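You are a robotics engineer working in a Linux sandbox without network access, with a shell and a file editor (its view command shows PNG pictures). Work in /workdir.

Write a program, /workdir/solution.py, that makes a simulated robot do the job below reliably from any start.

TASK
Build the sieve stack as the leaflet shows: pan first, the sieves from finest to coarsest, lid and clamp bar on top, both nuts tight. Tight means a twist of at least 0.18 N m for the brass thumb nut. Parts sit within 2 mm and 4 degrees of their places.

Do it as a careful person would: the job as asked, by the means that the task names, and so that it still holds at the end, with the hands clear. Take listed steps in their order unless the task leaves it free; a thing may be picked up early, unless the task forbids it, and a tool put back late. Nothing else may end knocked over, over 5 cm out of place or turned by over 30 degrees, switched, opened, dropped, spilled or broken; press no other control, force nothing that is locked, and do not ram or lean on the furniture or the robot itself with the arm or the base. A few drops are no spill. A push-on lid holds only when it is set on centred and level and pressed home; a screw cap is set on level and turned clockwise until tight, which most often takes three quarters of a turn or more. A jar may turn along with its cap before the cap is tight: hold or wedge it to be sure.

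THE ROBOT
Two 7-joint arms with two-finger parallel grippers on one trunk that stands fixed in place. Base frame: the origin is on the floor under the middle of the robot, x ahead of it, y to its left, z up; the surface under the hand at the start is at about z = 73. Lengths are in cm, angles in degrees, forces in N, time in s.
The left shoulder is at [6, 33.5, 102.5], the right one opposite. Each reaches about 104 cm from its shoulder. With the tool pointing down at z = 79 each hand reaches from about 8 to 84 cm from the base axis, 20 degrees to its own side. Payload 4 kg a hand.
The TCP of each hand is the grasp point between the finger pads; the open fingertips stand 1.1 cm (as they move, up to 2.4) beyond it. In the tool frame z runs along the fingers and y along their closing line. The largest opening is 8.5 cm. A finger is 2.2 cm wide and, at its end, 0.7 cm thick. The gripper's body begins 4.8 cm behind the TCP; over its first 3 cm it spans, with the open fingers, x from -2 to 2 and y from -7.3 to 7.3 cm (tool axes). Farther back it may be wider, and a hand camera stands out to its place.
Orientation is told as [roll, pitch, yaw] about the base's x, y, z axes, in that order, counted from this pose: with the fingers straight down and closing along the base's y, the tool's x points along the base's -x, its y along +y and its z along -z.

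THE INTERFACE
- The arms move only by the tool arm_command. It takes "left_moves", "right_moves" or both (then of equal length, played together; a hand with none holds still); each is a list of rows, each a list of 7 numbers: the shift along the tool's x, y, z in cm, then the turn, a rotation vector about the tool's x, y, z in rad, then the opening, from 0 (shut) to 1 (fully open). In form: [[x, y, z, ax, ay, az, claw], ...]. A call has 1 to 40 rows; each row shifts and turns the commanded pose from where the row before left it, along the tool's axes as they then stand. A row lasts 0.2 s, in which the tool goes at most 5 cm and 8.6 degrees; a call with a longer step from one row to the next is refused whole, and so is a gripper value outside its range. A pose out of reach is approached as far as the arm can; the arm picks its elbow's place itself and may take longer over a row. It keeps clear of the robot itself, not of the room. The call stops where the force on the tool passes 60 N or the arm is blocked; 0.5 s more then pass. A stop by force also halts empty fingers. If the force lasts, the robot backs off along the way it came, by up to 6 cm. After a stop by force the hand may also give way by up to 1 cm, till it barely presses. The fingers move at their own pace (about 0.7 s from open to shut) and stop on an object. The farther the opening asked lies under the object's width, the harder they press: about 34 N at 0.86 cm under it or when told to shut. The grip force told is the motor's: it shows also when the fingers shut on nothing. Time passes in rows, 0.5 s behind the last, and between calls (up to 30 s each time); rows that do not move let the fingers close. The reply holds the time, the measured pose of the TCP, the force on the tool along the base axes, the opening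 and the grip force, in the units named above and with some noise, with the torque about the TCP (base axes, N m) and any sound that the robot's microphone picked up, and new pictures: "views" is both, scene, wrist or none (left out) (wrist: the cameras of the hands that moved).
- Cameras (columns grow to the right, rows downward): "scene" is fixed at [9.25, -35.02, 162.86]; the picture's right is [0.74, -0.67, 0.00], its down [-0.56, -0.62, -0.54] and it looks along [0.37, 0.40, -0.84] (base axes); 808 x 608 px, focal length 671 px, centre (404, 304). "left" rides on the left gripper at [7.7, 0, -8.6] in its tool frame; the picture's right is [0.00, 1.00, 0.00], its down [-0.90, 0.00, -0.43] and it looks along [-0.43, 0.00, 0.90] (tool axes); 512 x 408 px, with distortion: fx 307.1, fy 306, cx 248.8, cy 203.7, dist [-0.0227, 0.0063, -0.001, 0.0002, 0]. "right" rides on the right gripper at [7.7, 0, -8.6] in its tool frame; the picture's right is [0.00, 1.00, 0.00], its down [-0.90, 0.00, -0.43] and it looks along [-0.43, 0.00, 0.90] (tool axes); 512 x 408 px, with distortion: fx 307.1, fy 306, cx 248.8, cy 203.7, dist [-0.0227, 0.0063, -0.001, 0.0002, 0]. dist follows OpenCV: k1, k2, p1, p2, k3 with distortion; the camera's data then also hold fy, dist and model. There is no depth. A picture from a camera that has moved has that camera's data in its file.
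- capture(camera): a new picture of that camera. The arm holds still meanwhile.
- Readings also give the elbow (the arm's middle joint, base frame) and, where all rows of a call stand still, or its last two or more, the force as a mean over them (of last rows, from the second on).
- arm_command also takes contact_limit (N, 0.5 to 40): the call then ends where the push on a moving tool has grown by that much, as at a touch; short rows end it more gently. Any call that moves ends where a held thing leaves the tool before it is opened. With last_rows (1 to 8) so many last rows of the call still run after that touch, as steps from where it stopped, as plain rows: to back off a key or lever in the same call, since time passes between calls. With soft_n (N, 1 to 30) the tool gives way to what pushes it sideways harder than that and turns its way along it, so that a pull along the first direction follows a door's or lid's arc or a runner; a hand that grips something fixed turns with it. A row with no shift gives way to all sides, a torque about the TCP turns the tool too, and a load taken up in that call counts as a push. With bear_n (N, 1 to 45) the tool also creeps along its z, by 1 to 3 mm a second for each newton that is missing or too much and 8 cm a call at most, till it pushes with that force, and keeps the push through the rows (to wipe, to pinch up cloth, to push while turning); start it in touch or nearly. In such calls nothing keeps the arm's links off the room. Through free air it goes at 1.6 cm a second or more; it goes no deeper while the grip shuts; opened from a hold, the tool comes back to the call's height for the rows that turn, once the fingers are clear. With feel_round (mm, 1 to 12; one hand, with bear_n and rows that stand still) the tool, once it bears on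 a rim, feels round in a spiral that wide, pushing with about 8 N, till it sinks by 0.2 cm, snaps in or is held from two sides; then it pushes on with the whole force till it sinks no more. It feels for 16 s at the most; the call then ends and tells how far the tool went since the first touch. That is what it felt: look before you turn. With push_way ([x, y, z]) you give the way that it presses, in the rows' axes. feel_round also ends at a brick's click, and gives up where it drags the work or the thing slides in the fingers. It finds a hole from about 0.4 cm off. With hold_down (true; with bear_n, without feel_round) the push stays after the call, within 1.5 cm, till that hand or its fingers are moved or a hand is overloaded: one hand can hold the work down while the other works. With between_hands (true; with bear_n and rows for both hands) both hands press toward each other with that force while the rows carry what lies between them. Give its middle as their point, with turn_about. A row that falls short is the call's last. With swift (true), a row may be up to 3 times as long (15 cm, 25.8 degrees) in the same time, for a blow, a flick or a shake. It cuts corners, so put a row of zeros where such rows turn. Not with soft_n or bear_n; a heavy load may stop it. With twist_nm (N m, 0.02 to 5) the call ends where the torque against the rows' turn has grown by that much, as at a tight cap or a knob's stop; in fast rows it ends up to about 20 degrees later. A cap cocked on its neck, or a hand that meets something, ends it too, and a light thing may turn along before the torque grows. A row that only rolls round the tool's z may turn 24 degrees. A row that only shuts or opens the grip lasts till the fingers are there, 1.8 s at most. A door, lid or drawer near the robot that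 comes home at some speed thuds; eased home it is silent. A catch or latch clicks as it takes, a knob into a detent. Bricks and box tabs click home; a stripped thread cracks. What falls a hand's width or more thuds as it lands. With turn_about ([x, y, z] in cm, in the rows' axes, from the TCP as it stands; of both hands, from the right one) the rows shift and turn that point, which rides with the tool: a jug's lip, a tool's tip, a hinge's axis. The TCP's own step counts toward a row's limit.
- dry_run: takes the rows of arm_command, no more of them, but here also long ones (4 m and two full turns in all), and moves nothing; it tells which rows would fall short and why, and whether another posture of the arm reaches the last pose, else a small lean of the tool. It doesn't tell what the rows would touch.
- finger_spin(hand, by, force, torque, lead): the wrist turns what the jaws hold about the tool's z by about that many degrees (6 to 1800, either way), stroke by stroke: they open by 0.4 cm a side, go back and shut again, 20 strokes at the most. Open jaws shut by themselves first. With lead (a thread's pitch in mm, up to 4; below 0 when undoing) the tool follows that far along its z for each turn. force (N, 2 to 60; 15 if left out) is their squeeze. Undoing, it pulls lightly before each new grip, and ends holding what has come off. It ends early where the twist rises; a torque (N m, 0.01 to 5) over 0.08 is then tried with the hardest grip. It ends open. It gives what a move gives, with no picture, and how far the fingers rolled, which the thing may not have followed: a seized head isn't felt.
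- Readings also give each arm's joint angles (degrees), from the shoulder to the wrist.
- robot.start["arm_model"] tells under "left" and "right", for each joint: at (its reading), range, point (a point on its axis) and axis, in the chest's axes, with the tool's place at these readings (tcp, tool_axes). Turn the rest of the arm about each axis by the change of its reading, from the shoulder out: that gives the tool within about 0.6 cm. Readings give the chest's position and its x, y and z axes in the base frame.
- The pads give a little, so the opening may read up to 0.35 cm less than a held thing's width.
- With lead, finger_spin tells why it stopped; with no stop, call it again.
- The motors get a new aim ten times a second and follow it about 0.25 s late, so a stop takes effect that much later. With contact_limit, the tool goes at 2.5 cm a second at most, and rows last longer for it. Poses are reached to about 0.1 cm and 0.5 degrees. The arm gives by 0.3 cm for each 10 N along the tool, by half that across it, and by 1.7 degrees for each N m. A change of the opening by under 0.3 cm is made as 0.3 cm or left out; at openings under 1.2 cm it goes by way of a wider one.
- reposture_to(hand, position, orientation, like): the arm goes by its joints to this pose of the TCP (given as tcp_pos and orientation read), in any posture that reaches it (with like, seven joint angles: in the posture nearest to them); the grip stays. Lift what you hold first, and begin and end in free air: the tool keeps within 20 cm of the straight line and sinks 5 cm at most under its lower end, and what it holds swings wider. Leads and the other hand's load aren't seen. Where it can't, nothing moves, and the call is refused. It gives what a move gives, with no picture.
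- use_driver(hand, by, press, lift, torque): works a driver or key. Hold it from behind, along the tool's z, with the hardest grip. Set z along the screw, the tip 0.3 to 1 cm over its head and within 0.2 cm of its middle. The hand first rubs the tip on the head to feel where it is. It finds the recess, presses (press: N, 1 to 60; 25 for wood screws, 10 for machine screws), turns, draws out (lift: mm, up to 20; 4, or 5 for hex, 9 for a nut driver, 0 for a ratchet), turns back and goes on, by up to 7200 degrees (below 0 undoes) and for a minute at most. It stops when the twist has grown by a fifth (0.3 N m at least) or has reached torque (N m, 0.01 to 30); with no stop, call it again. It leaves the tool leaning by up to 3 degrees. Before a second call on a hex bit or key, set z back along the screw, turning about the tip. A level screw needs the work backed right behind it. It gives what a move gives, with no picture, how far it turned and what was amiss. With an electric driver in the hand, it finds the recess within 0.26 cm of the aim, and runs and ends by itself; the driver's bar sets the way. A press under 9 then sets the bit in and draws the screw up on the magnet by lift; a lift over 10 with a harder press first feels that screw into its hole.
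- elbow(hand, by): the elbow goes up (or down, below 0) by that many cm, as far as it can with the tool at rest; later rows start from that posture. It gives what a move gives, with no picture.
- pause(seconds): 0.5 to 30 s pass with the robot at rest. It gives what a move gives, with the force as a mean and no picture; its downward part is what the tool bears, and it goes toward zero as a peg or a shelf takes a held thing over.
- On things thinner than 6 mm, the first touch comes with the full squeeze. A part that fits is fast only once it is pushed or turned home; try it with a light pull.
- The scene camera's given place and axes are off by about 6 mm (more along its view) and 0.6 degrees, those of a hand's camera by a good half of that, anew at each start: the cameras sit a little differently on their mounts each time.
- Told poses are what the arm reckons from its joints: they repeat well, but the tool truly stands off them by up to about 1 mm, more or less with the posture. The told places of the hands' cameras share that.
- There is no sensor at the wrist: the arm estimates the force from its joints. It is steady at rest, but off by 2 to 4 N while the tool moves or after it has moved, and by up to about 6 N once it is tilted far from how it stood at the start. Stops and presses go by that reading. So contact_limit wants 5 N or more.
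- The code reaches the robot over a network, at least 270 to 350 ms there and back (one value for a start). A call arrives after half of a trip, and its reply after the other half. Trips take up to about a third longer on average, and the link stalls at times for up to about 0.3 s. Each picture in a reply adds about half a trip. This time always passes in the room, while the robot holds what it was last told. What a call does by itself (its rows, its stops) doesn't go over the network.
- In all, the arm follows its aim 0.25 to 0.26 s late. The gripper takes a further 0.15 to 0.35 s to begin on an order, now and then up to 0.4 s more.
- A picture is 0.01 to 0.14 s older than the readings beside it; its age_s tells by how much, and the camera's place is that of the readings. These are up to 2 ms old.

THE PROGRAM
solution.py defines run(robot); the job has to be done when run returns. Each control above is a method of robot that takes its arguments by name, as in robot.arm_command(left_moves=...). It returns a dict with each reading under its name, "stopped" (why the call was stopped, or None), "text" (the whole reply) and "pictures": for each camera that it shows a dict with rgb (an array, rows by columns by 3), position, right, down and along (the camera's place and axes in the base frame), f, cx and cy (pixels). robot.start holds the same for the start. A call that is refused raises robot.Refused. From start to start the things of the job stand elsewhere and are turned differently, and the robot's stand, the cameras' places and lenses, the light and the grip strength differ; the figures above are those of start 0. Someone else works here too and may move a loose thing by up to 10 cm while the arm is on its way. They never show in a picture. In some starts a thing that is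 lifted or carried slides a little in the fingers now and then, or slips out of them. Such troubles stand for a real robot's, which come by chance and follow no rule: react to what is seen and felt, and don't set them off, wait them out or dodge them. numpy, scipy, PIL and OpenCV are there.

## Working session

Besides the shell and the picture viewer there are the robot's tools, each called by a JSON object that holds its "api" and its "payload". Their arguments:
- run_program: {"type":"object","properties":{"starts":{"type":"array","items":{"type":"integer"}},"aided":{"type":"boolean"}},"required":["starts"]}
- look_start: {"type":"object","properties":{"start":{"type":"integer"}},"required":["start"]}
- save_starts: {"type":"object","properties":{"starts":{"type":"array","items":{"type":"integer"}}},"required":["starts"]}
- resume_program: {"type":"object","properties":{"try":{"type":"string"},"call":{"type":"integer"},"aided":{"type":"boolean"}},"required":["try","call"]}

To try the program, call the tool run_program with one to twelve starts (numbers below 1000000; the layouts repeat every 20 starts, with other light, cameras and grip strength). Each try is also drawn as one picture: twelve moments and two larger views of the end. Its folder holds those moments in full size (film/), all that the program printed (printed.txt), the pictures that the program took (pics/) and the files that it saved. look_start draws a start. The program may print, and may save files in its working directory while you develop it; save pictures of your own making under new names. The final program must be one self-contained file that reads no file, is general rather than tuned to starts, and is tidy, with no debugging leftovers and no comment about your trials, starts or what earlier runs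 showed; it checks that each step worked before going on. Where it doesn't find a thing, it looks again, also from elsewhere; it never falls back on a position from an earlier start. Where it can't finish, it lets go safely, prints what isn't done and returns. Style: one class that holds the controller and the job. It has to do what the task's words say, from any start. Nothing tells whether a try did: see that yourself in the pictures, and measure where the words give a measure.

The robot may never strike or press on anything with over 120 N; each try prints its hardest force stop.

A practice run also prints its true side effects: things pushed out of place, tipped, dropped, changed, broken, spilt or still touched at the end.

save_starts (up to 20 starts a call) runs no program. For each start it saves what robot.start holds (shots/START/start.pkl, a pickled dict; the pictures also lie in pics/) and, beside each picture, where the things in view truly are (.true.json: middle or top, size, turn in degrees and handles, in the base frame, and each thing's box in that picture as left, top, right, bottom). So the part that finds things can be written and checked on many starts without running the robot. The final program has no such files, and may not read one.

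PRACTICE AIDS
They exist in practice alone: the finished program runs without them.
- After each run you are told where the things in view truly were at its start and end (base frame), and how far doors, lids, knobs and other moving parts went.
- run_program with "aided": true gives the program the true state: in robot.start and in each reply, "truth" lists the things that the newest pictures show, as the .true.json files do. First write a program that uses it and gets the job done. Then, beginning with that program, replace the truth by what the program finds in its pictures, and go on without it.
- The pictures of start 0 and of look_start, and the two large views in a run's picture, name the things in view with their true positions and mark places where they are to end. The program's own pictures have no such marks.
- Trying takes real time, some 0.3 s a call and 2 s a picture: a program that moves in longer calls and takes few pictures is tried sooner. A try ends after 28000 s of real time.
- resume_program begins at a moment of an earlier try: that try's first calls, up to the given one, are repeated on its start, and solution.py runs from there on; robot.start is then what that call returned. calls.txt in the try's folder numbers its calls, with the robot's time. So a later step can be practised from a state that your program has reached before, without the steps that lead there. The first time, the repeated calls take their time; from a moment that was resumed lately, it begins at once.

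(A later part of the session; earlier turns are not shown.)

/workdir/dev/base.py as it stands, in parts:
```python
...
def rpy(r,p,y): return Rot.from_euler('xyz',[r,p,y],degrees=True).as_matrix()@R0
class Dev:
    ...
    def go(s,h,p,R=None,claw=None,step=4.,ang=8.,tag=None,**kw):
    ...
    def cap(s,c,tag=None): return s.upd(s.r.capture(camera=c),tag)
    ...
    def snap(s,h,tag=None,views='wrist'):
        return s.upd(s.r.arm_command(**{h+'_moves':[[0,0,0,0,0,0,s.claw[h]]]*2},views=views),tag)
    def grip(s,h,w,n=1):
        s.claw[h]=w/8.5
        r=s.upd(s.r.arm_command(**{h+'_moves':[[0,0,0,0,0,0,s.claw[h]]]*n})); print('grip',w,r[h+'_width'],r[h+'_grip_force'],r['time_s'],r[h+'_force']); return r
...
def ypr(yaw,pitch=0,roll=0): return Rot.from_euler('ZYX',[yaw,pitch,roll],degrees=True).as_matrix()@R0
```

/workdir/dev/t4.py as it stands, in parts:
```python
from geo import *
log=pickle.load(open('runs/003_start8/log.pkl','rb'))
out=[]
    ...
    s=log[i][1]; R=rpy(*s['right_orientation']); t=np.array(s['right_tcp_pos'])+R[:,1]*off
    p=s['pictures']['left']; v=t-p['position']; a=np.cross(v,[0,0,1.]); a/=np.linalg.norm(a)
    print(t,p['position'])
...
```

View /workdir/view/a.png

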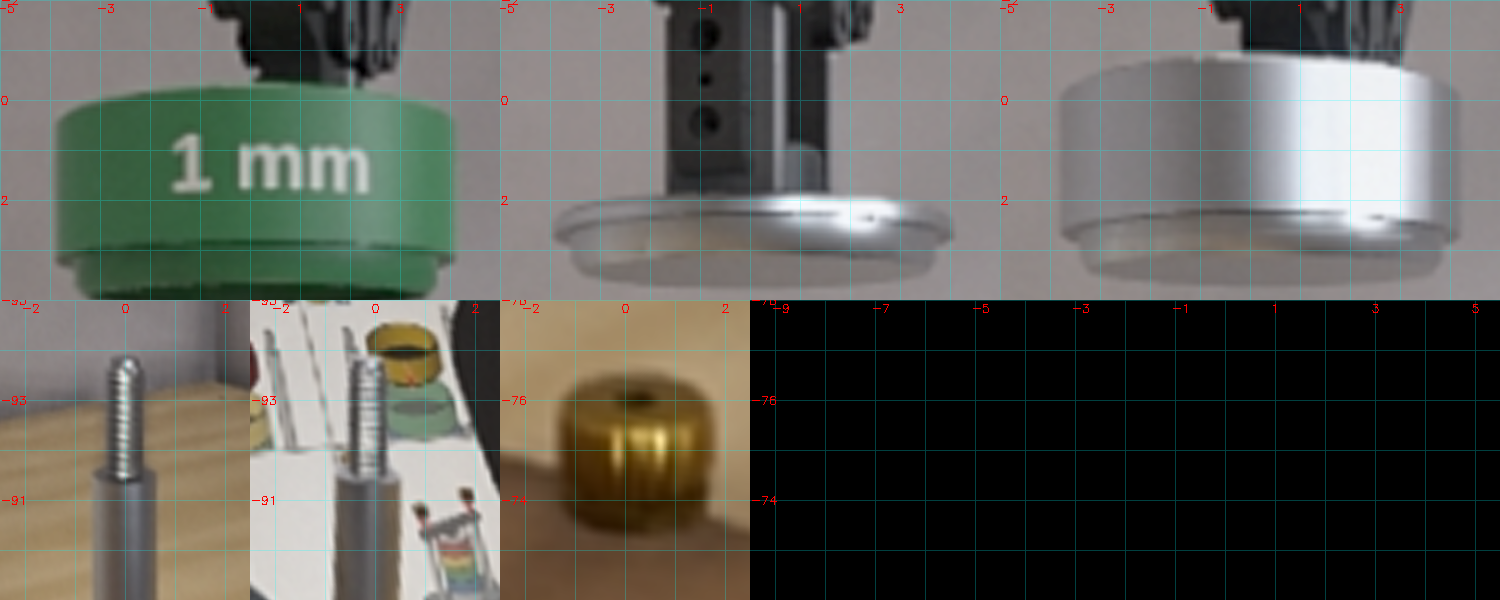

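```bash
cd /workdir
cat > dev/p1_geom.py <<'EOF'
# ---------------------------------------------------------------- poses

def pose(rotation=None, place=(0.0, 0.0, 0.0)):
    """A 4 x 4 transform."""
    result = np.eye(4)
    if rotation is not None:
        result[:3, :3] = rotation
    result[:3, 3] = place
    return result


def shift(x=0.0, y=0.0, z=0.0):
    return pose(None, (x, y, z))


def turn(axis, degrees):
    """A turn about "x", "y", "z" or a unit vector."""
    vector = np.eye(3)["xyz".index(axis)] if isinstance(axis, str) else np.asarray(axis, float)
    return pose(cv2.Rodrigues(vector * math.radians(degrees))[0])


def inverse(transform):
    rotation = transform[:3, :3].T
    return pose(rotation, -rotation @ transform[:3, 3])


def carry(transform, points):
    return np.asarray(points, float) @ transform[:3, :3].T + transform[:3, 3]


def unit(vectors):
    vectors = np.asarray(vectors, float)
    return vectors / np.maximum(np.linalg.norm(vectors, axis=-1, keepdims=True), 1e-9)


def rotation_vector(rotation):
    return Rotation.from_matrix(rotation[:3, :3]).as_rotvec()


def angle_between(a, b):
    return math.degrees(math.acos(np.clip(unit(a) @ unit(b), -1.0, 1.0)))


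def tilt(transform):
    return angle_between(transform[:3, 2], UP)


def align(source, target):
    """The shortest turn that takes one direction to another."""
    axis = np.cross(source, target)
    if np.linalg.norm(axis) < 1e-9:
        axis = np.cross(source, np.eye(3)[np.argmin(np.abs(source))])
    return turn(unit(axis), angle_between(source, target))


def nudge(transform, step):
    """The transform shifted by step[:3] and turned by step[3:] about its own origin."""
    return pose(cv2.Rodrigues(np.asarray(step[3:], float))[0] @ transform[:3, :3],
                transform[:3, 3] + step[:3])


# ---------------------------------------------------------------- shapes

def cylinder(radius, low, high, x=0.0, y=0.0, bore=0.0):
    """An upright cylinder; a bore only adds the edges of its mouths."""
    return SimpleNamespace(radius=radius, bore=bore, low=np.array([x - radius, y - radius, low]),
                           high=np.array([x + radius, y + radius, high]))


def box(xs, ys, zs):
    low, high = np.sort([xs, ys, zs]).T
    return SimpleNamespace(radius=0.0, bore=0.0, low=low, high=high)


def circle(radius, z, x=0.0, y=0.0):
    """Points and tangents along a level circle."""
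    angles = np.linspace(0, 2 * np.pi, int(np.clip(2 * np.pi * radius / 0.3, 16, 72)), endpoint=False)
    cos, sin, zero = np.cos(angles), np.sin(angles), np.zeros_like(angles)
    return np.c_[x + radius * cos, y + radius * sin, z + zero, -sin, cos, zero]


def line(start, end):
    """Points and tangents along a straight edge."""
    start, end = np.asarray(start, float), np.asarray(end, float)
    count = max(2, int(np.linalg.norm(end - start) / 0.35))
    parts = (np.arange(count)[:, None] + 0.5) / count
    return np.c_[start + parts * (end - start), np.tile(unit(end - start), (count, 1))]


def solid_edges(solid):
    low, high = solid.low, solid.high
    if solid.radius:
        x, y = (low[:2] + high[:2]) / 2
        return [circle(radius, z, x, y) for radius in (solid.radius, solid.bore) if radius
                for z in (high[2], low[2])]
    corners = np.array(list(itertools.product(*zip(low, high))))
    return [line(a, b) for a, b in itertools.combinations(corners, 2) if np.count_nonzero(a != b) == 1]


def shape(solids, marks=()):
    """A rigid body: its solids and all its edges, with marks for further edges on their faces."""
    edges = list(marks) + [edge for solid in solids for edge in solid_edges(solid)]
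    return SimpleNamespace(solids=solids, edges=np.vstack(edges))


def outline(body, eye):
    """The body's edges, with the sides of its cylinders as seen from a point in its frame."""
    edges = [body.edges]
    for solid in body.solids:
        middle = (solid.low[:2] + solid.high[:2]) / 2
        distance = np.linalg.norm(eye[:2] - middle)
        if solid.radius and distance > 1.2 * solid.radius and solid.high[2] - solid.low[2] > 1.0:
            toward, cos = (eye[:2] - middle) / distance, solid.radius / distance
            across = np.array([-toward[1], toward[0]]) * math.sqrt(1 - cos * cos)
            for side in (across, -across):
                x, y = middle + solid.radius * (cos * toward + side)
                edges.append(line((x, y, solid.low[2]), (x, y, solid.high[2])))
    return np.vstack(edges)


def hidden(solids, eye, points, margin):
    """Which points the solids, grown by the margin, hide from the eye."""
    rays = eye - points
    rays[np.abs(rays) < 1e-9] = 1e-9
    result = np.zeros(len(points), bool)
    for solid in solids:
        near, far = (solid.low - margin - points) / rays, (solid.high + margin - points) / rays
        enter, leave = np.minimum(near, far).max(1), np.maximum(near, far).min(1)
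        if solid.radius:
            offset = points[:, :2] - (solid.low[:2] + solid.high[:2]) / 2
            square = (rays[:, :2] ** 2).sum(1)
            closest = -(offset * rays[:, :2]).sum(1) / square
            half = closest ** 2 - ((offset ** 2).sum(1) - (solid.radius + margin) ** 2) / square
            root = np.where(half > 0, np.sqrt(np.abs(half)), -1.0)
            enter, leave = np.maximum(enter, closest - root), np.minimum(leave, closest + root)
        result |= np.maximum(enter, 0.0) < np.minimum(leave, 1.0)
    return result


def gap_to(solids, points):
    """Each point's distance from the nearest solid; below zero inside one."""
    result = np.full(points.shape[:-1], np.inf)
    for solid in solids:
        offset = points - (solid.low + solid.high) / 2
        beyond = np.abs(offset) - (solid.high - solid.low) / 2
        if solid.radius:
            beyond = np.stack([np.hypot(offset[..., 0], offset[..., 1]) - solid.radius, beyond[..., 2]], -1)
        outside = np.sqrt((np.maximum(beyond, 0.0) ** 2).sum(-1))
        result = np.minimum(result, outside + np.minimum(beyond.max(-1), 0.0))
    return result


def fingertip(width):
    """How far the fingertips stand beyond the TCP at an opening."""
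    return 2.4 - 5.7 + math.sqrt(5.7 ** 2 - (0.423 * width) ** 2)


def finger_solids(width):
    """The fingers and their links in the tool's frame."""
    tip, half = fingertip(width), width / 2
    solids = []
    for side in (1, -1):
        def span(inner, outer):
            return side * inner, side * outer
        solids += [box((-1.1, 1.1), span(half, half + 0.7), (tip - 3.75, tip)),
                   box((-0.9, 0.9), span(half + 0.6, half + 1.35), (tip - 3.75, tip - 0.5)),
                   box((-1.4, 1.4), span(half, half + 1.8), (tip - 4.3, tip - 3.7)),
                   box((-1.6, 1.6), span(half, half + 3.2), (tip - 5.2, tip - 4.3)),
                   box((-2.0, 2.0), span(0.3 + half / 2, 4.4 + 0.75 * half), (tip - 6.8, tip - 5.2)),
                   box((-2.0, 2.0), span(0.0, 6.4 + 0.28 * half), (-9.4, tip - 6.8))]
    return solids + [box((-2.0, 2.0), (-3.0, 3.0), (-10.0, -4.8))]


EOF
cat > dev/p2_track.py <<'EOF'
# ---------------------------------------------------------------- fitting shapes to pictures

def make_view(picture, hand=None, width=0.0):
    """A picture with its camera; told is the camera's pose as the robot gives it."""
    axes = np.array([picture["right"], picture["down"], picture["along"]], float).T
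    told = pose(Rotation.from_matrix(axes).as_matrix(), picture["position"])
    image = cv2.GaussianBlur(np.asarray(picture["rgb"], np.float32), (0, 0), 0.6)
    return SimpleNamespace(
        image=image, hand=hand, told=told, camera=told, fingers=finger_solids(width) if hand else [],
        tool=told @ inverse(CAMERA_MOUNT), dist=np.asarray(picture.get("dist", np.zeros(5)), float),
        focal=np.array([picture["f"], picture.get("fy", picture["f"])], float),
        centre=np.array([picture["cx"], picture["cy"]], float))


def project(view, points):
    """Pixels and depths of points of the base frame."""
    local = carry(inverse(view.camera), points)
    depth = np.maximum(local[..., 2], 1e-3)
    x, y = np.clip(local[..., 0] / depth, -3, 3), np.clip(local[..., 1] / depth, -3, 3)
    k1, k2, p1, p2, k3 = view.dist
    r = x * x + y * y
    gain = 1 + r * (k1 + r * (k2 + r * k3))
    bent = np.stack([x * gain + 2 * p1 * x * y + p2 * (r + 2 * x * x),
                     y * gain + 2 * p2 * x * y + p1 * (r + 2 * y * y)], -1)
    return bent * view.focal + view.centre, local[..., 2]


def in_sight(view, points, others=(), margin=0.25):
    """Which points lie in the picture, hidden neither by the fingers nor by the other things."""
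    pixels, depth = project(view, points)
    height, width = view.image.shape[:2]
    seen = (depth > 2) & (pixels > 3).all(1) & (pixels < (width - 4, height - 4)).all(1)
    for solids, place, grown in [(view.fingers, view.tool, margin)] + [(o.body.solids, o.pose, 0.1) for o in others]:
        back = inverse(place)
        seen[seen] = ~hidden(solids, carry(back, view.camera[:3, 3]), carry(back, points[seen]), grown)
    return seen


def sample(image, pixels):
    """Colours at an array of pixels of any shape."""
    flat = pixels.reshape(len(pixels), -1, 2).astype(np.float32)
    colours = cv2.remap(image, flat, None, cv2.INTER_LINEAR, borderMode=cv2.BORDER_REPLICATE)
    return colours.reshape(pixels.shape[:-1] + image.shape[2:])


def visible_edges(view, body, place, others):
    """The edges of the body that the view shows, in the body's frame."""
    eye = carry(inverse(place), view.camera[:3, 3])
    edges = outline(body, eye)
    edges = edges[~hidden(body.solids, eye, edges[:, :3], -0.02)]
    edges = edges[in_sight(view, carry(place, edges[:, :3]), others)]
    if len(edges) < 2:
        return edges[:0]
    points, tangents = carry(place, edges[:, :3]), edges[:, 3:] @ place[:3, :3].T
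    pixels = project(view, points)[0]
    along = project(view, points + 0.01 * tangents)[0] - pixels
    across = unit(along)[:, ::-1] * (1, -1)
    pairs = cKDTree(pixels).query_pairs(3.0, output_type="ndarray")
    apart = np.abs(((pixels[pairs[:, 0]] - pixels[pairs[:, 1]]) * across[pairs[:, 0]]).sum(1))
    separate = np.linalg.norm(points[pairs[:, 0]] - points[pairs[:, 1]], axis=1) > 0.6
    keep = np.linalg.norm(along, axis=1) > 0.002 * view.focal[0] / np.linalg.norm(points - view.camera[:3, 3], axis=1)
    keep[pairs[separate & (apart > 0.4) & (apart < 1.8)].ravel()] = False
    return edges[keep]


def match_edges(view, points, tangents, reach):
    """For each edge point: the offset in pixels to the picture's edge, that edge's strength from
    0 to 1, and how many pixels the point goes that way for each cm along the base's axes."""
    pixels, depth = project(view, points)
    along = unit(project(view, points + 0.01 * tangents)[0] - pixels)
    across = along[:, ::-1] * (1, -1)
    steps = np.arange(-math.ceil(2 * reach) - 2, math.ceil(2 * reach) + 3) / 2
    grid = (pixels[:, None, None] + steps[:, None, None] * across[:, None, None]
            + np.array([-1.5, 0.0, 1.5])[:, None] * along[:, None, None])
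    profile = sample(view.image, grid).mean(2)
    slope = np.linalg.norm(profile[:, 2:] - profile[:, :-2], axis=2)
    before, at, after = slope[:, :-2], slope[:, 1:-1], slope[:, 2:]
    contrast = at / (profile[:, 2:-2].mean(2) + 40.0)
    strength = np.where((at >= before) & (at > after), contrast ** 2 / (contrast ** 2 + 0.06 ** 2), 0.0)
    best = np.argmax(strength * contrast ** 0.3 * np.exp(-1.5 * (steps[2:-2] / reach) ** 2), axis=1)
    pick = np.arange(len(points)), best
    bend = np.minimum(before[pick] - 2 * at[pick] + after[pick], -1e-6)
    offset = steps[2:-2][best] + 0.25 * np.clip((before[pick] - after[pick]) / bend, -1, 1)
    slant = (across * (pixels - view.centre)).sum(1)
    gradient = np.c_[across * view.focal, -slant] / depth[:, None] @ view.camera[:3, :3].T
    return offset, strength[pick], gradient


def edge_equations(view, edges, place, reach):
    """Weighted rows that ask for the step of the pose which lays the edges on the picture's."""
    points = carry(place, edges[:, :3])
    offset, strength, gradient = match_edges(view, points, edges[:, 3:] @ place[:3, :3].T, reach)
    rows = np.c_[gradient, np.cross(points - place[:3, 3], gradient)]
    return rows, offset, strength


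def robust_solve(rows, offset, strength, scale, stiffness, pull=0.0):
    """Least squares that discounts offsets well over the scale; stiffness holds each unknown to pull."""
    step = np.zeros(rows.shape[1])
    for _ in range(3):
        weights = strength / (1 + ((offset - rows @ step) / scale) ** 2)
        step = np.linalg.solve(rows.T @ (rows * weights[:, None]) + np.diag(stiffness),
                               rows.T @ (weights * offset) + stiffness * pull)
    return step


def fit(body, place, views, others=(), reaches=(7, 5, 3.5, 2.5, 2, 1.5), stiffness=FREE):
    """The pose near the given one at which the body's edges match the views, and the share that do."""
    for index, reach in enumerate(reaches):
        if index % 2 == 0:
            shown = [(view, visible_edges(view, body, place, others)) for view in views]
            shown = [(view, edges) for view, edges in shown if len(edges) >= 8]
        if not shown:
            return place, 0.0
        parts = [edge_equations(view, edges, place, reach) for view, edges in shown]
        rows, offset, strength = (np.concatenate(column) for column in zip(*parts))
        step = robust_solve(rows, offset, strength, 0.35 * reach, stiffness)
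        place = nudge(place, step)
    matched = strength * np.exp(-((offset - rows @ step) / 0.9) ** 2)
    return place, float(matched.sum() / (len(matched) + 10))


def fit_mount(base, views):
    """The error of a hand camera's mount and the base's pose, from views of the base."""
    error, place = np.eye(4), base.pose
    stiffness = np.r_[LEVEL, [4.0] * 3, [1e4] * 3]
    for reach in (9, 7, 5, 4, 3, 2.5, 2, 1.5, 1.5):
        parts = []
        for view in views:
            view.camera = view.told @ error
            edges = visible_edges(view, base.body, place, ())
            if len(edges) >= 8:
                rows, offset, strength = edge_equations(view, edges, place, reach)
                about_camera = rows[:, 3:] + np.cross(place[:3, 3] - view.camera[:3, 3], rows[:, :3])
                axes = view.told[:3, :3]
                parts.append((np.c_[rows, -rows[:, :3] @ axes, -about_camera @ axes], offset, strength))
        if not parts:
            return np.eye(4), base.pose, 0.0
        rows, offset, strength = (np.concatenate(column) for column in zip(*parts))
        pull = np.r_[np.zeros(6), -error[:3, 3], -rotation_vector(error)]
        step = robust_solve(rows, offset, strength, 0.35 * reach, stiffness, pull)
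        place, error = nudge(place, step[:6]), nudge(error, step[6:])
    return error, place, float(np.mean(strength * np.exp(-((offset - rows @ step) / 0.9) ** 2)))


EOF
cat > dev/p0_head.py <<'EOF'
import itertools
import math
from types import SimpleNamespace

import cv2
import numpy as np
from scipy.spatial import cKDTree
from scipy.spatial.transform import Rotation

UP = np.array([0.0, 0.0, 1.0])
CAMERA_MOUNT = np.array([[0.0, -0.90259, -0.43050, 7.7],
                         [1.0, 0.0, 0.0, 0.0],
                         [0.0, -0.43050, 0.90259, -8.6],
                         [0.0, 0.0, 0.0, 1.0]])
FREE = np.array([2.0, 2.0, 2.0, 30.0, 30.0, 30.0])
LEVEL = np.array([2.0, 2.0, 2.0, 1e12, 1e12, 30.0])


EOF
cat > dev/util.py <<'EOF'
import sys, pickle, json, glob, time, os
D=os.path.dirname(os.path.abspath(__file__))
for f in sorted(glob.glob(D+'/p[0-9]_*.py')): exec(compile(open(f).read(),f,'exec'))
np.set_printoptions(precision=3,suppress=True,linewidth=170)
def overlay(view,items,scale=3,pad=25,others=(),size=None):
    im=cv2.resize(np.clip(view.image[...,::-1],0,255).astype(np.uint8),None,fx=scale,fy=scale,interpolation=cv2.INTER_CUBIC); allp=[]
    for body,place in items:
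        e=visible_edges(view,body,place,others)
        if not len(e): continue
        px=project(view,carry(place,e[:,:3]))[0]; allp.append(px)
        for u,v in px: cv2.circle(im,(int(((u+.5)*scale-.5)*16),int(((v+.5)*scale-.5)*16)),14,(255,0,255),-1,cv2.LINE_AA,4)
    if pad is None or not allp: return im if size is None else cv2.resize(im,size,interpolation=cv2.INTER_AREA)
    a=np.vstack(allp); c=(a.min(0)+a.max(0))/2*scale; h=((a.max(0)-a.min(0)).max()/2+pad/scale)*scale
    im=cv2.getRectSubPix(im,(int(2*h),int(2*h)),tuple(map(float,c)))
    return cv2.resize(im,size or (400,400),interpolation=cv2.INTER_AREA)
def sheet(ims,n,path='view/a.png'):
    ims=list(ims)
    while len(ims)%n: ims.append(np.zeros_like(ims[0]))
    cv2.imwrite(path,np.vstack([np.hstack(ims[k:k+n]) for k in range(0,len(ims),n)]))
EOF
cat > dev/t5.py <<'EOF'
from util import *
from scipy.optimize import least_squares
log=pickle.load(open('runs/003_start8/log.pkl','rb'))
def mk(q):
    L,W,H,rr,sp,pr,sh=q
    return shape([box((-W/2,W/2),(-L/2,L/2),(0,H))]+[cylinder(pr,H,sh,0,s*sp) for s in(1,-1)]+[cylinder(.4,sh,19.7,0,s*sp) for s in(1,-1)],[circle(rr,H)])
def shapefit(mk,q,place,views,free=FREE,it=6,reach=2.5):
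    q=np.array(q,float)
    for k in range(it):
        body=mk(q); A=[];b=[];w=[]
        for v in views:
            eye=carry(inverse(place),v.camera[:3,3]); e0=outline(body,eye); ev=visible_edges(v,body,place,())
            if len(ev)<8: continue
            idx=cKDTree(e0).query(ev)[1]
            rows,off,st=edge_equations(v,ev,place,reach if k<3 else 1.5); J=[]
            for j in range(len(q)):
                q2=q.copy(); q2[j]+=1e-6; e2=outline(mk(q2),eye)
                J.append((((e2[idx,:3]-e0[idx,:3])@place[:3,:3].T/1e-6)*rows[:,:3]).sum(1) if len(e2)==len(e0) else 0*off)
            A.append(np.c_[rows,np.array(J).T]);b.append(off);w.append(st)
        st=robust_solve(np.vstack(A),np.concatenate(b),np.concatenate(w),.6,np.r_[free,[5.]*len(q)])
        place=nudge(place,st[:6]); q+=st[6:]
    return q,place
if __name__=='__main__':
  ims=[];ERR={}
  for h in('left','right'):
    q=[17,11,1.6,3.7,6.0,.63,17.5]
    views=[make_view(s['pictures'][h],h,s[h+'_width']) for t,s in log if t in('roll','shift') and h in s['pictures']]
    for it in range(3):
        base=SimpleNamespace(body=mk(q),pose=shift(53.5,4,74))
        t=time.time(); err,pl,sc=fit_mount(base,views)
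        print(h,err[:3,3],np.degrees(rotation_vector(err)),pl[:3,3],np.degrees(rotation_vector(pl)),sc,time.time()-t)
        q,p2=shapefit(mk,q,pl,views,LEVEL,reach=5); print(q,p2[:3,3])
    for v in views:
        p,s=fit(mk(q),pl,[v],stiffness=LEVEL); print('  ',p[:3,3]-pl[:3,3],np.degrees(rotation_vector(p))[2].round(2),round(s,2))
    ims+=[overlay(views[i],[(mk(q),pl)],size=(500,500)) for i in(0,2,10)]; ERR[h]=err
  sheet(ims,3); pickle.dump(ERR,open('dev/err8.pkl','wb'))
EOF
python3 dev/t5.py
```

```text
left [-0.136  0.494  0.15 ] [0.952 0.434 0.537] [53.509  4.049 74.466] [-0.    -0.    -0.266] 0.492493604817361 0.41066741943359375
[16.958 10.982  1.787  3.673  6.281  0.618 17.636] [53.498  4.051 74.35 ]
left [-0.076  0.225  0.078] [0.405 0.35  0.473] [53.502  4.066 74.432] [-0.    -0.    -0.257] 0.6402876404624184 0.393296480178833
[16.937 10.969  1.774  3.671  6.331  0.627 17.349] [53.506  4.061 74.449]
left [-0.036  0.058  0.085] [0.144 0.303 0.343] [53.511  4.07  74.421] [-0.    -0.    -0.143] 0.6978411174317195 0.39681434631347656
[16.937 10.972  1.76   3.672  6.357  0.633 17.179] [53.514  4.069 74.436]
   [0.019 0.006 0.018] -0.19 0.74
   [0.013 0.015 0.02 ] -0.07 0.73
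   [-0.001 -0.007  0.023] -0.14 0.76
   [ 0.001 -0.008  0.126] -0.13 0.73
   [-0.026 -0.028  0.065] -0.13 0.77
   [0.011 0.003 0.029] -0.14 0.78
   [0.017 0.001 0.001] -0.11 0.68
   [ 0.004 -0.027  0.032] -0.07 0.79
   [-0.001  0.069  0.008] -0.11 0.77
   [-0.027 -0.054  0.041] -0.06 0.75
   [ 0.009 -0.015 -0.007] -0.03 0.77
   [-0.012  0.02  -0.028] -0.18 0.78
right [0.25  0.641 0.465] [ 1.422 -0.414 -0.339] [53.602  4.044 74.492] [ 0.    -0.     0.149] 0.4761519926077695 0.38268041610717773
[16.962 10.986  1.76   3.675  6.274  0.612 17.44 ] [53.604  4.035 74.429]
right [0.057 0.295 0.351] [ 0.698 -0.069 -0.393] [53.584  4.039 74.517] [ 0.    -0.     0.369] 0.6284651079457504 0.3867945671081543
[16.938 10.972  1.81   3.673  6.327  0.627 17.371] [53.589  4.041 74.474]
right [0.03  0.163 0.374] [ 0.512 -0.044 -0.268] [53.595  4.037 74.428] [ 0.    -0.     0.238] 0.6846435521418915 0.38900256156921387
[16.941 10.978  1.795  3.674  6.355  0.632 17.226] [53.599  4.037 74.441]
   [ 0.032 -0.008  0.024] 0.19 0.72
   [ 0.043 -0.01   0.009] 0.14 0.74
   [ 0.01  -0.006  0.028] 0.24 0.74
   [-0.005  0.008  0.073] 0.29 0.72
   [-0.006  0.053  0.042] 0.25 0.78
   [-0.004 -0.015  0.038] 0.24 0.75
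   [0.025 0.001 0.005] 0.14 0.69
   [-0.011  0.026  0.008] 0.07 0.77
   [-0.009 -0.039  0.025] 0.19 0.75
   [-0.05   0.049  0.027] 0.19 0.73
   [0.001 0.039 0.011] 0.09 0.74
   [-0.028 -0.042  0.034] 0.25 0.75
```

View /workdir/view/a.png

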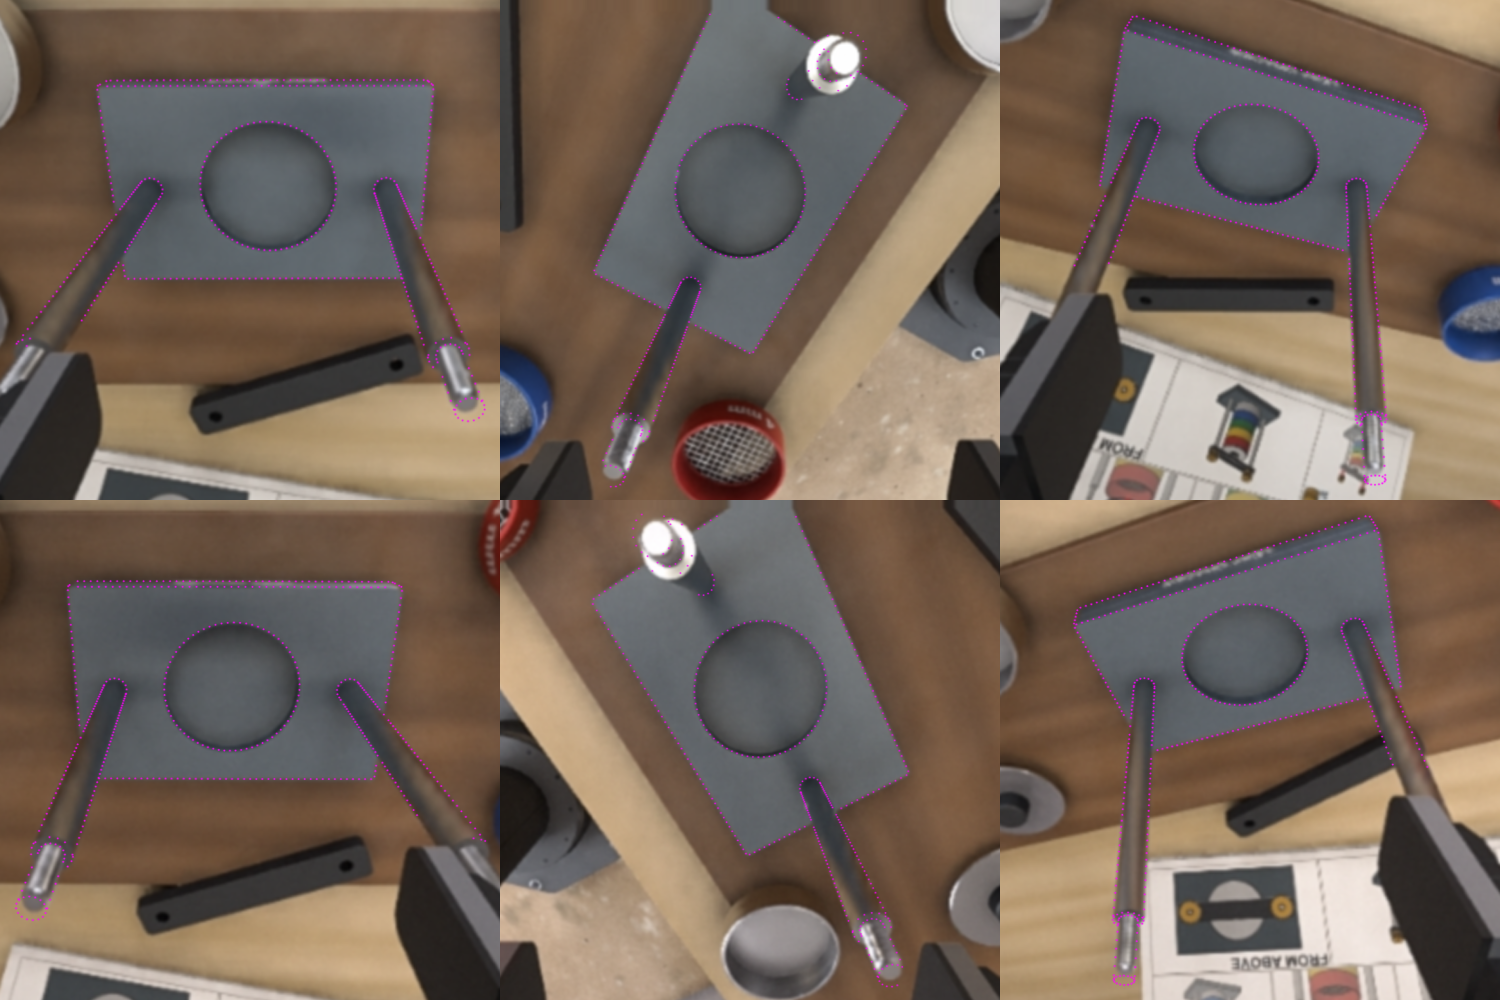

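```bash
cd /workdir && cat > dev/t6.py <<'EOF'
from t5 import *
ERR={};V={}
def mk(q):
    L,W,H,rr,sp,pr,sh,sr,tr,top=q
    return shape([box((-W/2,W/2),(-L/2,L/2),(0,H))]+[cylinder(pr,H,sh,0,s*sp) for s in(1,-1)]+[cylinder(sr,sh,19.5,0,s*sp) for s in(1,-1)],[circle(rr,H)]+[circle(tr,top,0,s*sp) for s in(1,-1)])
for h in('left','right'):
    q=[17,11,2.2,3.68,6.4,.65,17.6,.4,.3,19.8]
    views=[make_view(s['pictures'][h],h,s[h+'_width']) for t,s in log if t in('roll','shift') and h in s['pictures']]
    for it in range(3):
        base=SimpleNamespace(body=mk(q),pose=shift(53.5,4,74))
        err,pl,sc=fit_mount(base,views)
        print(h,err[:3,3],np.degrees(rotation_vector(err)),pl[:3,3],np.degrees(rotation_vector(pl)),sc)
        q,p2=shapefit(mk,q,pl,views,LEVEL,reach=2.5); print(q,p2[:3,3])
    ERR[h]=err; V[h]=views
pickle.dump(ERR,open('dev/err8.pkl','wb'))
l2=pickle.load(open('runs/002_start8/log.pkl','rb'))
def vs(lg,idx):
    out=[]
    for i in idx:
        for h,p in lg[i][1]['pictures'].items():
            v=make_view(p,h,lg[i][1].get(h+'_width',8.5)); v.camera=v.told@ERR[h]; out.append(v)
    return out
ims=[]
def ring(q): return shape([cylinder(q[0],q[1],3.4,bore=q[2]),cylinder(q[3],0,q[1])])
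def lid(q): return shape([cylinder(q[0],q[1],q[2]),cylinder(q[3],0,q[1]),cylinder(q[4],q[2],2.4)])
def nut(q): return shape([cylinder(q[0],q[1],2.0,bore=q[2]),cylinder(q[3],0,q[4]),cylinder(1.1,q[4],q[1])])
def bar(q): return shape([box((-q[1]/2,q[1]/2),(-q[0]/2,q[0]/2),(0,q[2]))],[circle(q[4],q[2],0,s*q[3]) for s in(1,-1)])
for name,m,q,pl,views,fr in [
  ('pan',ring,[4,.6,3.72,3.62],shift(46.6,-11.7,74),vs(l2,[4,5,6])+vs(log,[58]),LEVEL),
  ('red',ring,[4,.6,3.72,3.62],shift(45.3,20.6,74),vs(l2,[17,18,19]),LEVEL),
  ('lid',lid,[4,.6,.9,3.62,1.4],shift(61.9,-16.8,74),vs(l2,[7,8,9])+vs(log,[50]),LEVEL),
  ('nut',nut,[1.55,.55,.42,1.5,.25],shift(63.3,-31.6,74),vs(l2,[1,2,3]),LEVEL),
  ('nut',nut,[1.55,.55,.42,1.5,.25],shift(66.8,37.9,74),vs(l2,[14,15,16]),LEVEL),
  ('bar',bar,[16,2.6,1.2,6.4,.48],shift(68.1,5.9,74)@turn('z',20),V['left'],LEVEL)]:
    p,s=fit(m(q),pl,views); print(name,'free',p[:3,3],round(tilt(p),2),s)
    q,p=shapefit(m,q,pl,views,fr); print('   ',q,p[:3,3])
    ims.append(overlay(views[-1] if name!='bar' else views[0],[(m(q),p)],scale=5,size=(400,400)))
for i,m,q,off in ((47,ring,[4,.6,3.72,3.62],(3.88,3.7)),(55,lid,[4,.6,.9,3.62,1.4],(0,3.3)),(63,ring,[4,.6,3.72,3.62],(3.88,3.3))):
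    views=vs(log,[i,i-1]); tool=views[1].tool
    pl=tool@shift(0,*off)@turn('x',180)
    pl,s=fit(m(q),pl,views[1:]); print(i,'own',(inverse(tool)@pl)[:3,3],tilt(pl),s)
    pl,s=fit(m(q),pl,views); q,p=shapefit(m,q,pl,views); print('  ',q,(inverse(tool)@p)[:3,3],tilt(p),s)
    ims+=[overlay(v,[(m(q),p)],scale=4) for v in views]
sheet(ims,4)
EOF
python3 dev/t6.py
```

```text
left [-0.012 -0.081  0.03 ] [-0.057  0.282  0.222] [53.534  4.063 73.938] [ 0.    -0.    -0.021] 0.7363931279217427
[16.997 11.004  1.962  3.685  6.406  0.64  17.308  0.379  0.3   19.591] [53.536  4.063 74.164]
left [-0.016 -0.058 -0.03 ] [-0.057  0.29   0.219] [53.537  4.062 74.222] [-0.    -0.    -0.016] 0.7620677534091979
[17.007 11.01   1.924  3.687  6.409  0.641 17.271  0.366  0.3   19.562] [53.538  4.062 74.248]
left [-0.02  -0.05  -0.047] [-0.049  0.299  0.214] [53.539  4.062 74.26 ] [-0.    -0.    -0.007] 0.7641425264768389
[17.013 11.014  1.901  3.689  6.412  0.641 17.244  0.352  0.299 19.55 ] [53.54   4.062 74.275]
right [-0.009 -0.008  0.381] [ 0.309 -0.008 -0.095] [53.622  4.043 73.919] [ 0.    -0.     0.033] 0.7270073028083854
[16.995 11.001  1.998  3.687  6.406  0.639 17.336  0.386  0.299 19.611] [53.624  4.043 74.114]
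right [-0.006  0.01   0.328] [ 0.301 -0.012 -0.096] [53.625  4.044 74.165] [ 0.    -0.     0.026] 0.7530175042778408
[17.001 11.007  1.953  3.688  6.41   0.64  17.287  0.375  0.3   19.569] [53.626  4.044 74.205]
right [-0.004  0.014  0.309] [ 0.3   -0.019 -0.091] [53.627  4.045 74.217] [ 0.    -0.     0.013] 0.7530616554420835
[17.007 11.011  1.936  3.689  6.413  0.64  17.268  0.369  0.3   19.556] [53.628  4.044 74.229]
pan free [ 46.728 -11.644  73.931] 0.53 0.4916985636771821
    [3.944 0.6   3.735 3.532] [ 46.716 -11.692  73.986]
red free [45.293 20.662 74.031] 0.7 0.5272041737406783
    [3.952 0.6   3.723 3.445] [45.303 20.677 74.044]
lid free [ 62.063 -16.805  73.908] 0.79 0.4971469613511652
    [3.864 0.323 1.192 3.691 1.378] [ 61.982 -16.797  74.016]
nut free [ 63.462 -31.605  73.93 ] 1.1 0.43204801238424906
    [1.486 0.368 0.386 1.444 0.01 ] [ 63.411 -31.614  74.066]
nut free [66.795 38.008 73.922] 0.13 0.5165690249864332
    [1.504 0.699 0.392 1.493 0.343] [66.749 38.012 74.019]
bar free [68.168  5.953 73.969] 0.78 0.8121685248472074
    [15.941  2.612  1.152  6.409  0.418] [68.148  5.959 74.016]
47 own [0.124 3.589 3.536] 3.863787551366445 0.37109083255389064
   [3.844 0.6   3.626 3.693] [0.122 3.545 3.605] 3.9062635691152576 0.4039275435108976
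55 own [-0.079 -0.023  3.512] 2.7594178915192216 0.3979268900683322
   [3.938 0.713 0.978 3.298 1.262] [ 0.006 -0.057  3.483] 0.32792158730730325 0.43128030752248325
63 own [0.227 3.588 3.04 ] 2.7557394769851347 0.29031972336762085
   [3.866 0.6   3.67  3.616] [0.269 3.769 3.39 ] 0.5183213095547513 0.38635990201330433
```

View /workdir/view/a.png

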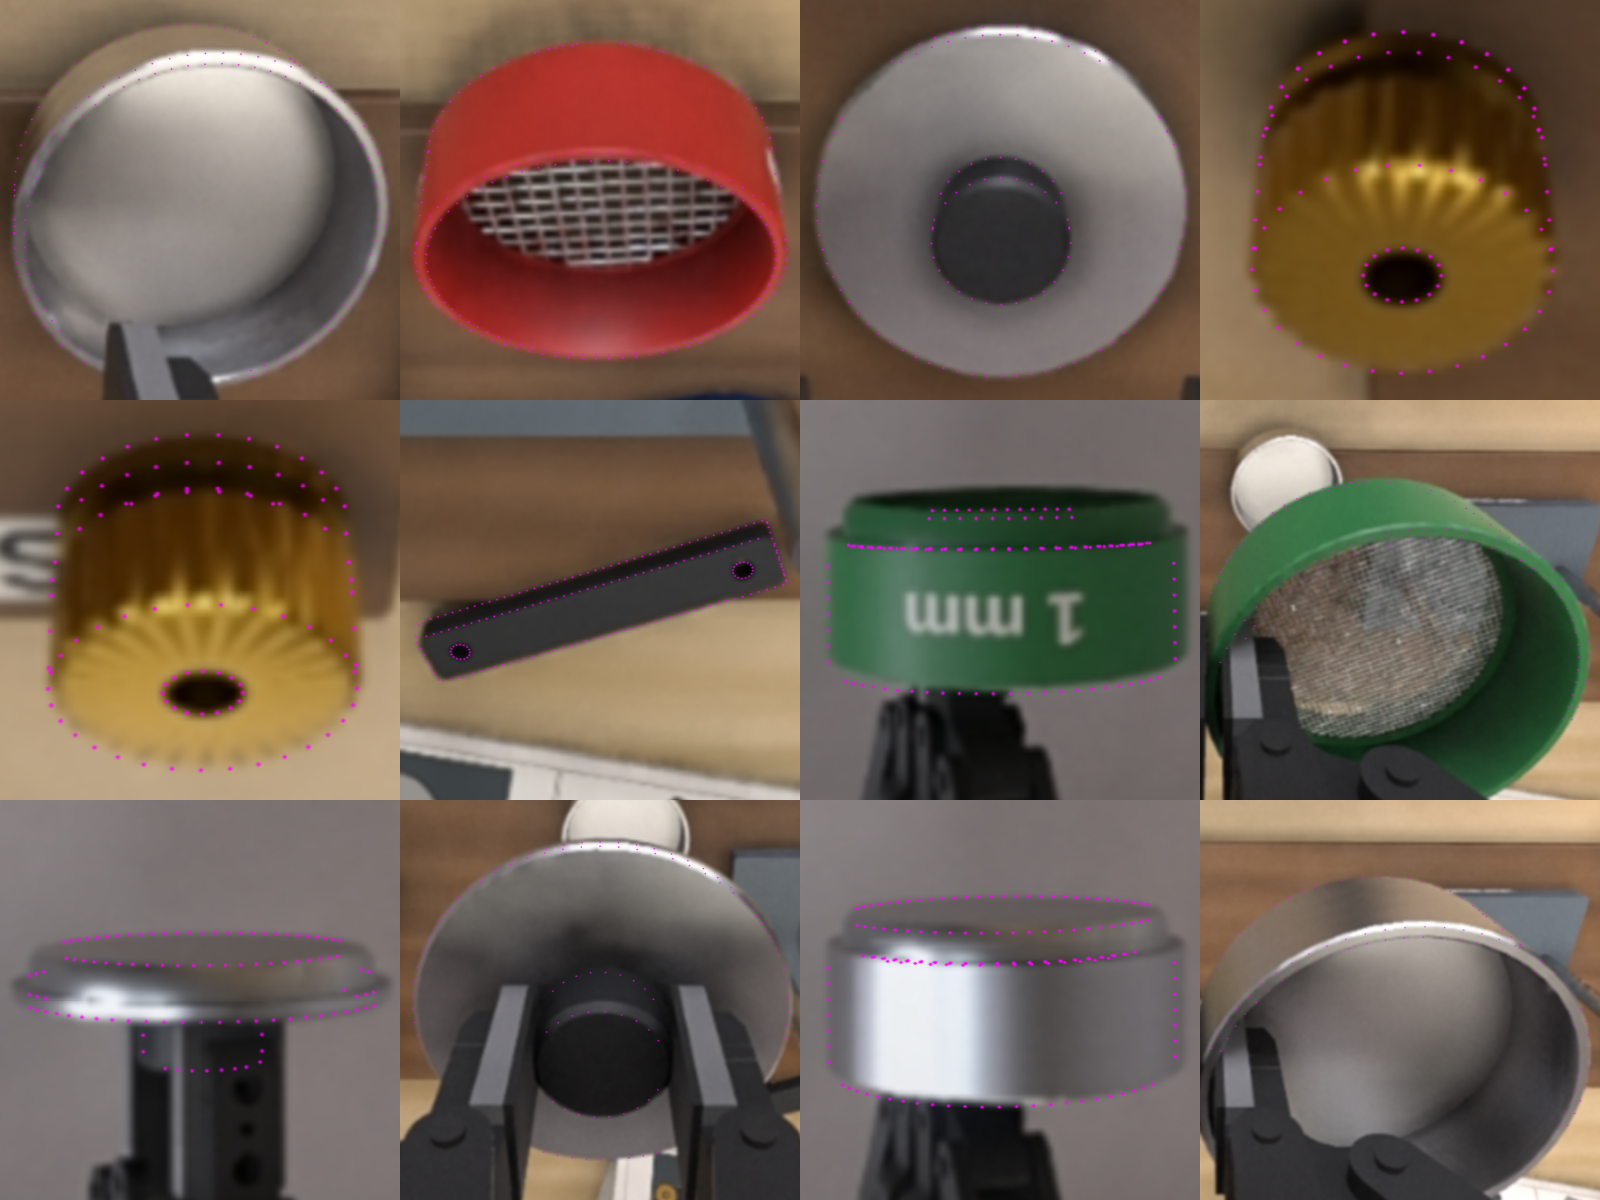

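```bash
cd /workdir
cat > dev/e3.py <<'EOF'
def settle(d,h,p,R,n=3,tol=.03):
    for k in range(n):
        q,Q=d.pose(h)
        if np.linalg.norm(q-p)<tol: break
        d.go(h,p,R,tag='  settle')
def tr(d,h,name):
    r=d.cap('scene'); print('TRUTH',[(t['name'],t['centre'],t['yaw'],t['tilt']) for t in r['truth'] if t['name'] in name])
def run(robot):
    d=Dev(robot)
    T={t['name']:np.array(t['centre']) for t in robot.start['truth']}
    B={'right':np.array([53.51,4.10]),'left':np.array([53.53,4.02])}
    home={'left':[38,38,100],'right':[38,-32,100]}
    for h in home: d.go(h,home[h],rpy(0,0,0))
    for k,(name,h) in enumerate([('bottom pan','right'),('finest sieve','left'),('fine sieve','right'),('medium sieve','left'),('coarse sieve','left')]):
        sg=1 if h=='left' else -1
        c=T[name]; R=ypr(90*sg); p=np.array([c[0]-3.85,c[1],78.2])
        d.grip(h,3); d.go(h,[p[0],p[1],100],R); d.go(h,p+[0,0,5],R); d.go(h,p,R,step=1.5)
        d.grip(h,0); d.go(h,p+[0,0,6],R,step=2); d.snap(h,'held')
        g=np.array([B[h][0]-3.85,B[h][1],76.2-.6+2.8*k+4.2])
        d.go(h,[p[0],p[1],100],R); d.go(h,[g[0],g[1],100],R); d.go(h,g+[0,0,3],R,step=2); d.snap(h,'hover')
        for off in ([(0,.3),(0,.2),(0,.12),(.2,0),(-.2,0)] if k in(0,1) else [])+[(0,0)]:
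            o=np.array([*off,0]); print('OFFSET',name,off)
            d.go(h,g+o+[0,0,1.2],R,step=1); settle(d,h,g+o+[0,0,1.2],R)
            d.go(h,g+o-[0,0,.8],R,step=.15,contact_limit=7,tag='push'); print('   dz',d.pose(h)[0][2]-g[2]); d.snap(h,'pushed'); tr(d,h,[name,'grader base'])
        d.grip(h,2.5); d.go(h,g+[0,0,4],R,step=2); d.snap(h,'released'); d.go(h,[g[0],g[1],100],R); d.go(h,home[h],R)
        tr(d,h,[name])
    h='right'; c=T['sieve lid']; R=ypr(-90); p=np.array([c[0],c[1],77.5])
    d.grip(h,5); d.go(h,[p[0],p[1],100],R); d.go(h,p+[0,0,5],R); d.go(h,p,R,step=1.5)
    d.grip(h,0); d.go(h,p+[0,0,6],R,step=2); d.snap(h,'held')
    g=np.array([*B[h],76.2-.6+14+3.5])
    d.go(h,[p[0],p[1],100],R); d.go(h,[g[0],g[1],100],R); d.go(h,g+[0,0,1.5],R,step=2); settle(d,h,g+[0,0,1.2],R); d.snap(h,'hover')
    d.go(h,g-[0,0,.8],R,step=.15,contact_limit=7,tag='push'); print('   dz',d.pose(h)[0][2]-g[2]); d.snap(h,'pushed')
    d.grip(h,5); d.go(h,g+[0,0,6],R,step=2); d.snap(h,'released'); d.go(h,home[h],R); tr(d,h,list(T))
EOF
cat dev/base.py dev/e3.py > solution.py
```

```text
(no output)
```

{"api": "run_program", "payload": {"starts": [8], "aided": true}}

```text
start 8: the program ran to its end; ended at 311 s after 197 calls; force stops 0; side effects: none; picture: runs/004_start8/film.png
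truly, at the start (base frame, cm): bottom pan middle [46.6, -11.7, 75.7], turned 63.0 degrees; finest sieve middle [62.0, 25.0, 75.7], turned -86.0 degrees; fine sieve middle [50.6, -31.8, 75.7], turned 22.0 degrees; medium sieve middle [47.6, 37.5, 75.7], turned -58.0 degrees; coarse sieve middle [45.3, 20.6, 75.7], turned 4.0 degrees; sieve lid middle [61.9, -16.8, 75.2], turned -73.0 degrees; clamp bar middle [68.1, 5.9, 74.6], turned -70.0 degrees; brass thumb nut middle [66.8, 37.9, 75.0], turned -31.0 degrees; brass thumb nut middle [63.3, -31.6, 75.0], turned 90.0 degrees; grader base middle [53.5, 4.0, 83.9], turned -90.0 degrees; sieves board middle [56.5, 4.0, 73.5], turned -90.0 degrees
truly, at the end (base frame, cm): bottom pan middle [53.5, 4.0, 77.2], turned 62.0 degrees; finest sieve middle [53.4, 4.0, 79.9], turned -87.0 degrees; fine sieve middle [53.4, 4.0, 82.6], turned 22.0 degrees; medium sieve middle [53.4, 4.0, 85.3], turned -60.0 degrees; coarse sieve middle [53.4, 4.0, 88.0], turned 3.0 degrees; clamp bar middle [68.1, 5.9, 74.6], turned -70.0 degrees; brass thumb nut middle [66.8, 37.9, 75.0], turned -31.0 degrees; brass thumb nut middle [63.3, -31.6, 75.0], turned 90.0 degrees; grader base middle [53.5, 4.0, 83.9], turned -90.0 degrees
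5, 109.3, 2.4, 64.9, 96.6] None
TRUTH [('coarse sieve', [53.4, 4.0, 88.0], 3.0, 0)]
grip 5 5.0 0.1 277.0 [0.3, -2.3, 0.4]
 right t 279.4 err [-0.02  0.04 -0.15] [ 0.   0.4 -0.1] F [0.0, -1.0, 0.6] w 5.0 0.1 q [-0.2, 45.4, -39.6, 55.6, 26.8, 87.1, 58.3] None
 right t 281.2 err [ 0.09 -0.01  0.14] [ 0.2 -0.1 -0. ] F [-0.3, -1.2, 0.8] w 5.0 0.1 q [-1.6, 54.2, -36.3, 72.6, 32.5, 63.1, 52.3] None
 right t 282.8 err [ 0.   -0.03 -0.06] [-0.3 -0.3 -0.1] F [-0.3, -1.8, 1.2] w 5.0 0.0 q [-0.5, 58.0, -33.9, 74.9, 34.7, 57.2, 50.4] None
grip 0 0.0 21.9 284.7 [-0.3, -1.8, 1.3]
 right t 286.3 err [ 0.08 -0.07  0.06] [ 0.2 -0.2 -0.1] F [0.6, -1.4, 0.1] w 0.0 21.6 q [-2.1, 53.7, -37.4, 72.2, 32.8, 64.3, 52.2] None
 right t 289.7 err [-0.03  0.    0.03] [0.  0.  0.4] F [-1.8, -0.7, 0.0] w 0.0 21.7 q [-0.3, 45.0, -39.7, 56.1, 27.0, 86.7, 58.6] None
 right t 291.7 err [ 0.11  0.06 -0.11] [-0.2 -0.  -0. ] F [-0.7, -0.9, 0.8] w 0.0 21.7 q [24.3, 48.3, -37.9, 48.8, 27.4, 89.9, 38.2] None
 right t 293.1 err [-0.12  0.01  0.04] [-0.   0.1  0.1] F [-0.1, -0.2, 2.3] w 0.0 21.5 q [22.2, 49.9, -39.2, 56.9, 29.2, 81.7, 35.6] None
  settle right t 294.1 err [ 0.12 -0.01 -0.  ] [ 0.   0.  -0.4] F [-0.7, -2.2, 0.9] w 0.0 21.7 q [22.1, 50.2, -38.9, 56.9, 29.2, 81.3, 35.3] None
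  settle right t 295.1 err [-0.04  0.03  0.03] [0.  0.  0.1] F [1.0, -2.2, 1.7] w 0.0 21.5 q [22.1, 50.1, -39.1, 57.2, 29.3, 81.2, 35.6] None
  settle right t 296.3 err [-0.02 -0.02 -0.  ] [0.  0.  0.1] F [0.5, -2.5, 1.8] w 0.0 21.6 q [22.1, 50.1, -39.1, 57.2, 29.3, 81.2, 35.6] None
push right t 301.4 err [ 0.02 -0.01  0.06] [0.  0.  0.1] F [-1.0, -0.5, 2.1] w 0.0 21.9 q [21.9, 51.0, -38.6, 59.3, 29.6, 78.5, 35.0] None
   dz -0.7400000000000091
grip 5 5.04 0.1 304.5 [-1.0, -0.4, 2.1]
 right t 306.3 err [-0.07 -0.01 -0.03] [0.  0.  0.1] F [-0.9, -2.5, 2.1] w 5.04 0.0 q [23.4, 48.3, -38.8, 51.1, 27.9, 88.0, 37.5] None
 right t 310.6 err [-0.19  0.13 -0.04] [ 0.2 -0.4 -0.3] F [-1.5, -0.1, 2.0] w 5.04 0.1 q [-40.4, 7.9, -46.8, 109.9, 6.2, 64.4, 80.9] None
TRUTH [('bottom pan', [53.5, 4.0, 77.2], 62.0, 0), ('finest sieve', [53.4, 4.0, 79.9], -87.0, 0), ('fine sieve', [53.4, 4.0, 82.6], 22.0, 0), ('medium sieve', [53.4, 4.0, 85.3], -60.0, 0), ('coarse sieve', [53.4, 4.0, 88.0], 3.0, 0), ('sieve lid', [60.0, -10.2, 75.2], -71.0, 0), ('clamp bar', [68.1, 5.9, 74.6], -70.0, 0), ('brass thumb nut', [66.8, 37.9, 75.0], -31.0, 0), ('brass thumb nut', [63.3, -31.6, 75.0], 90.0, 0), ('grader base', [53.5, 4.0, 83.9], -90.0, 0)]
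```

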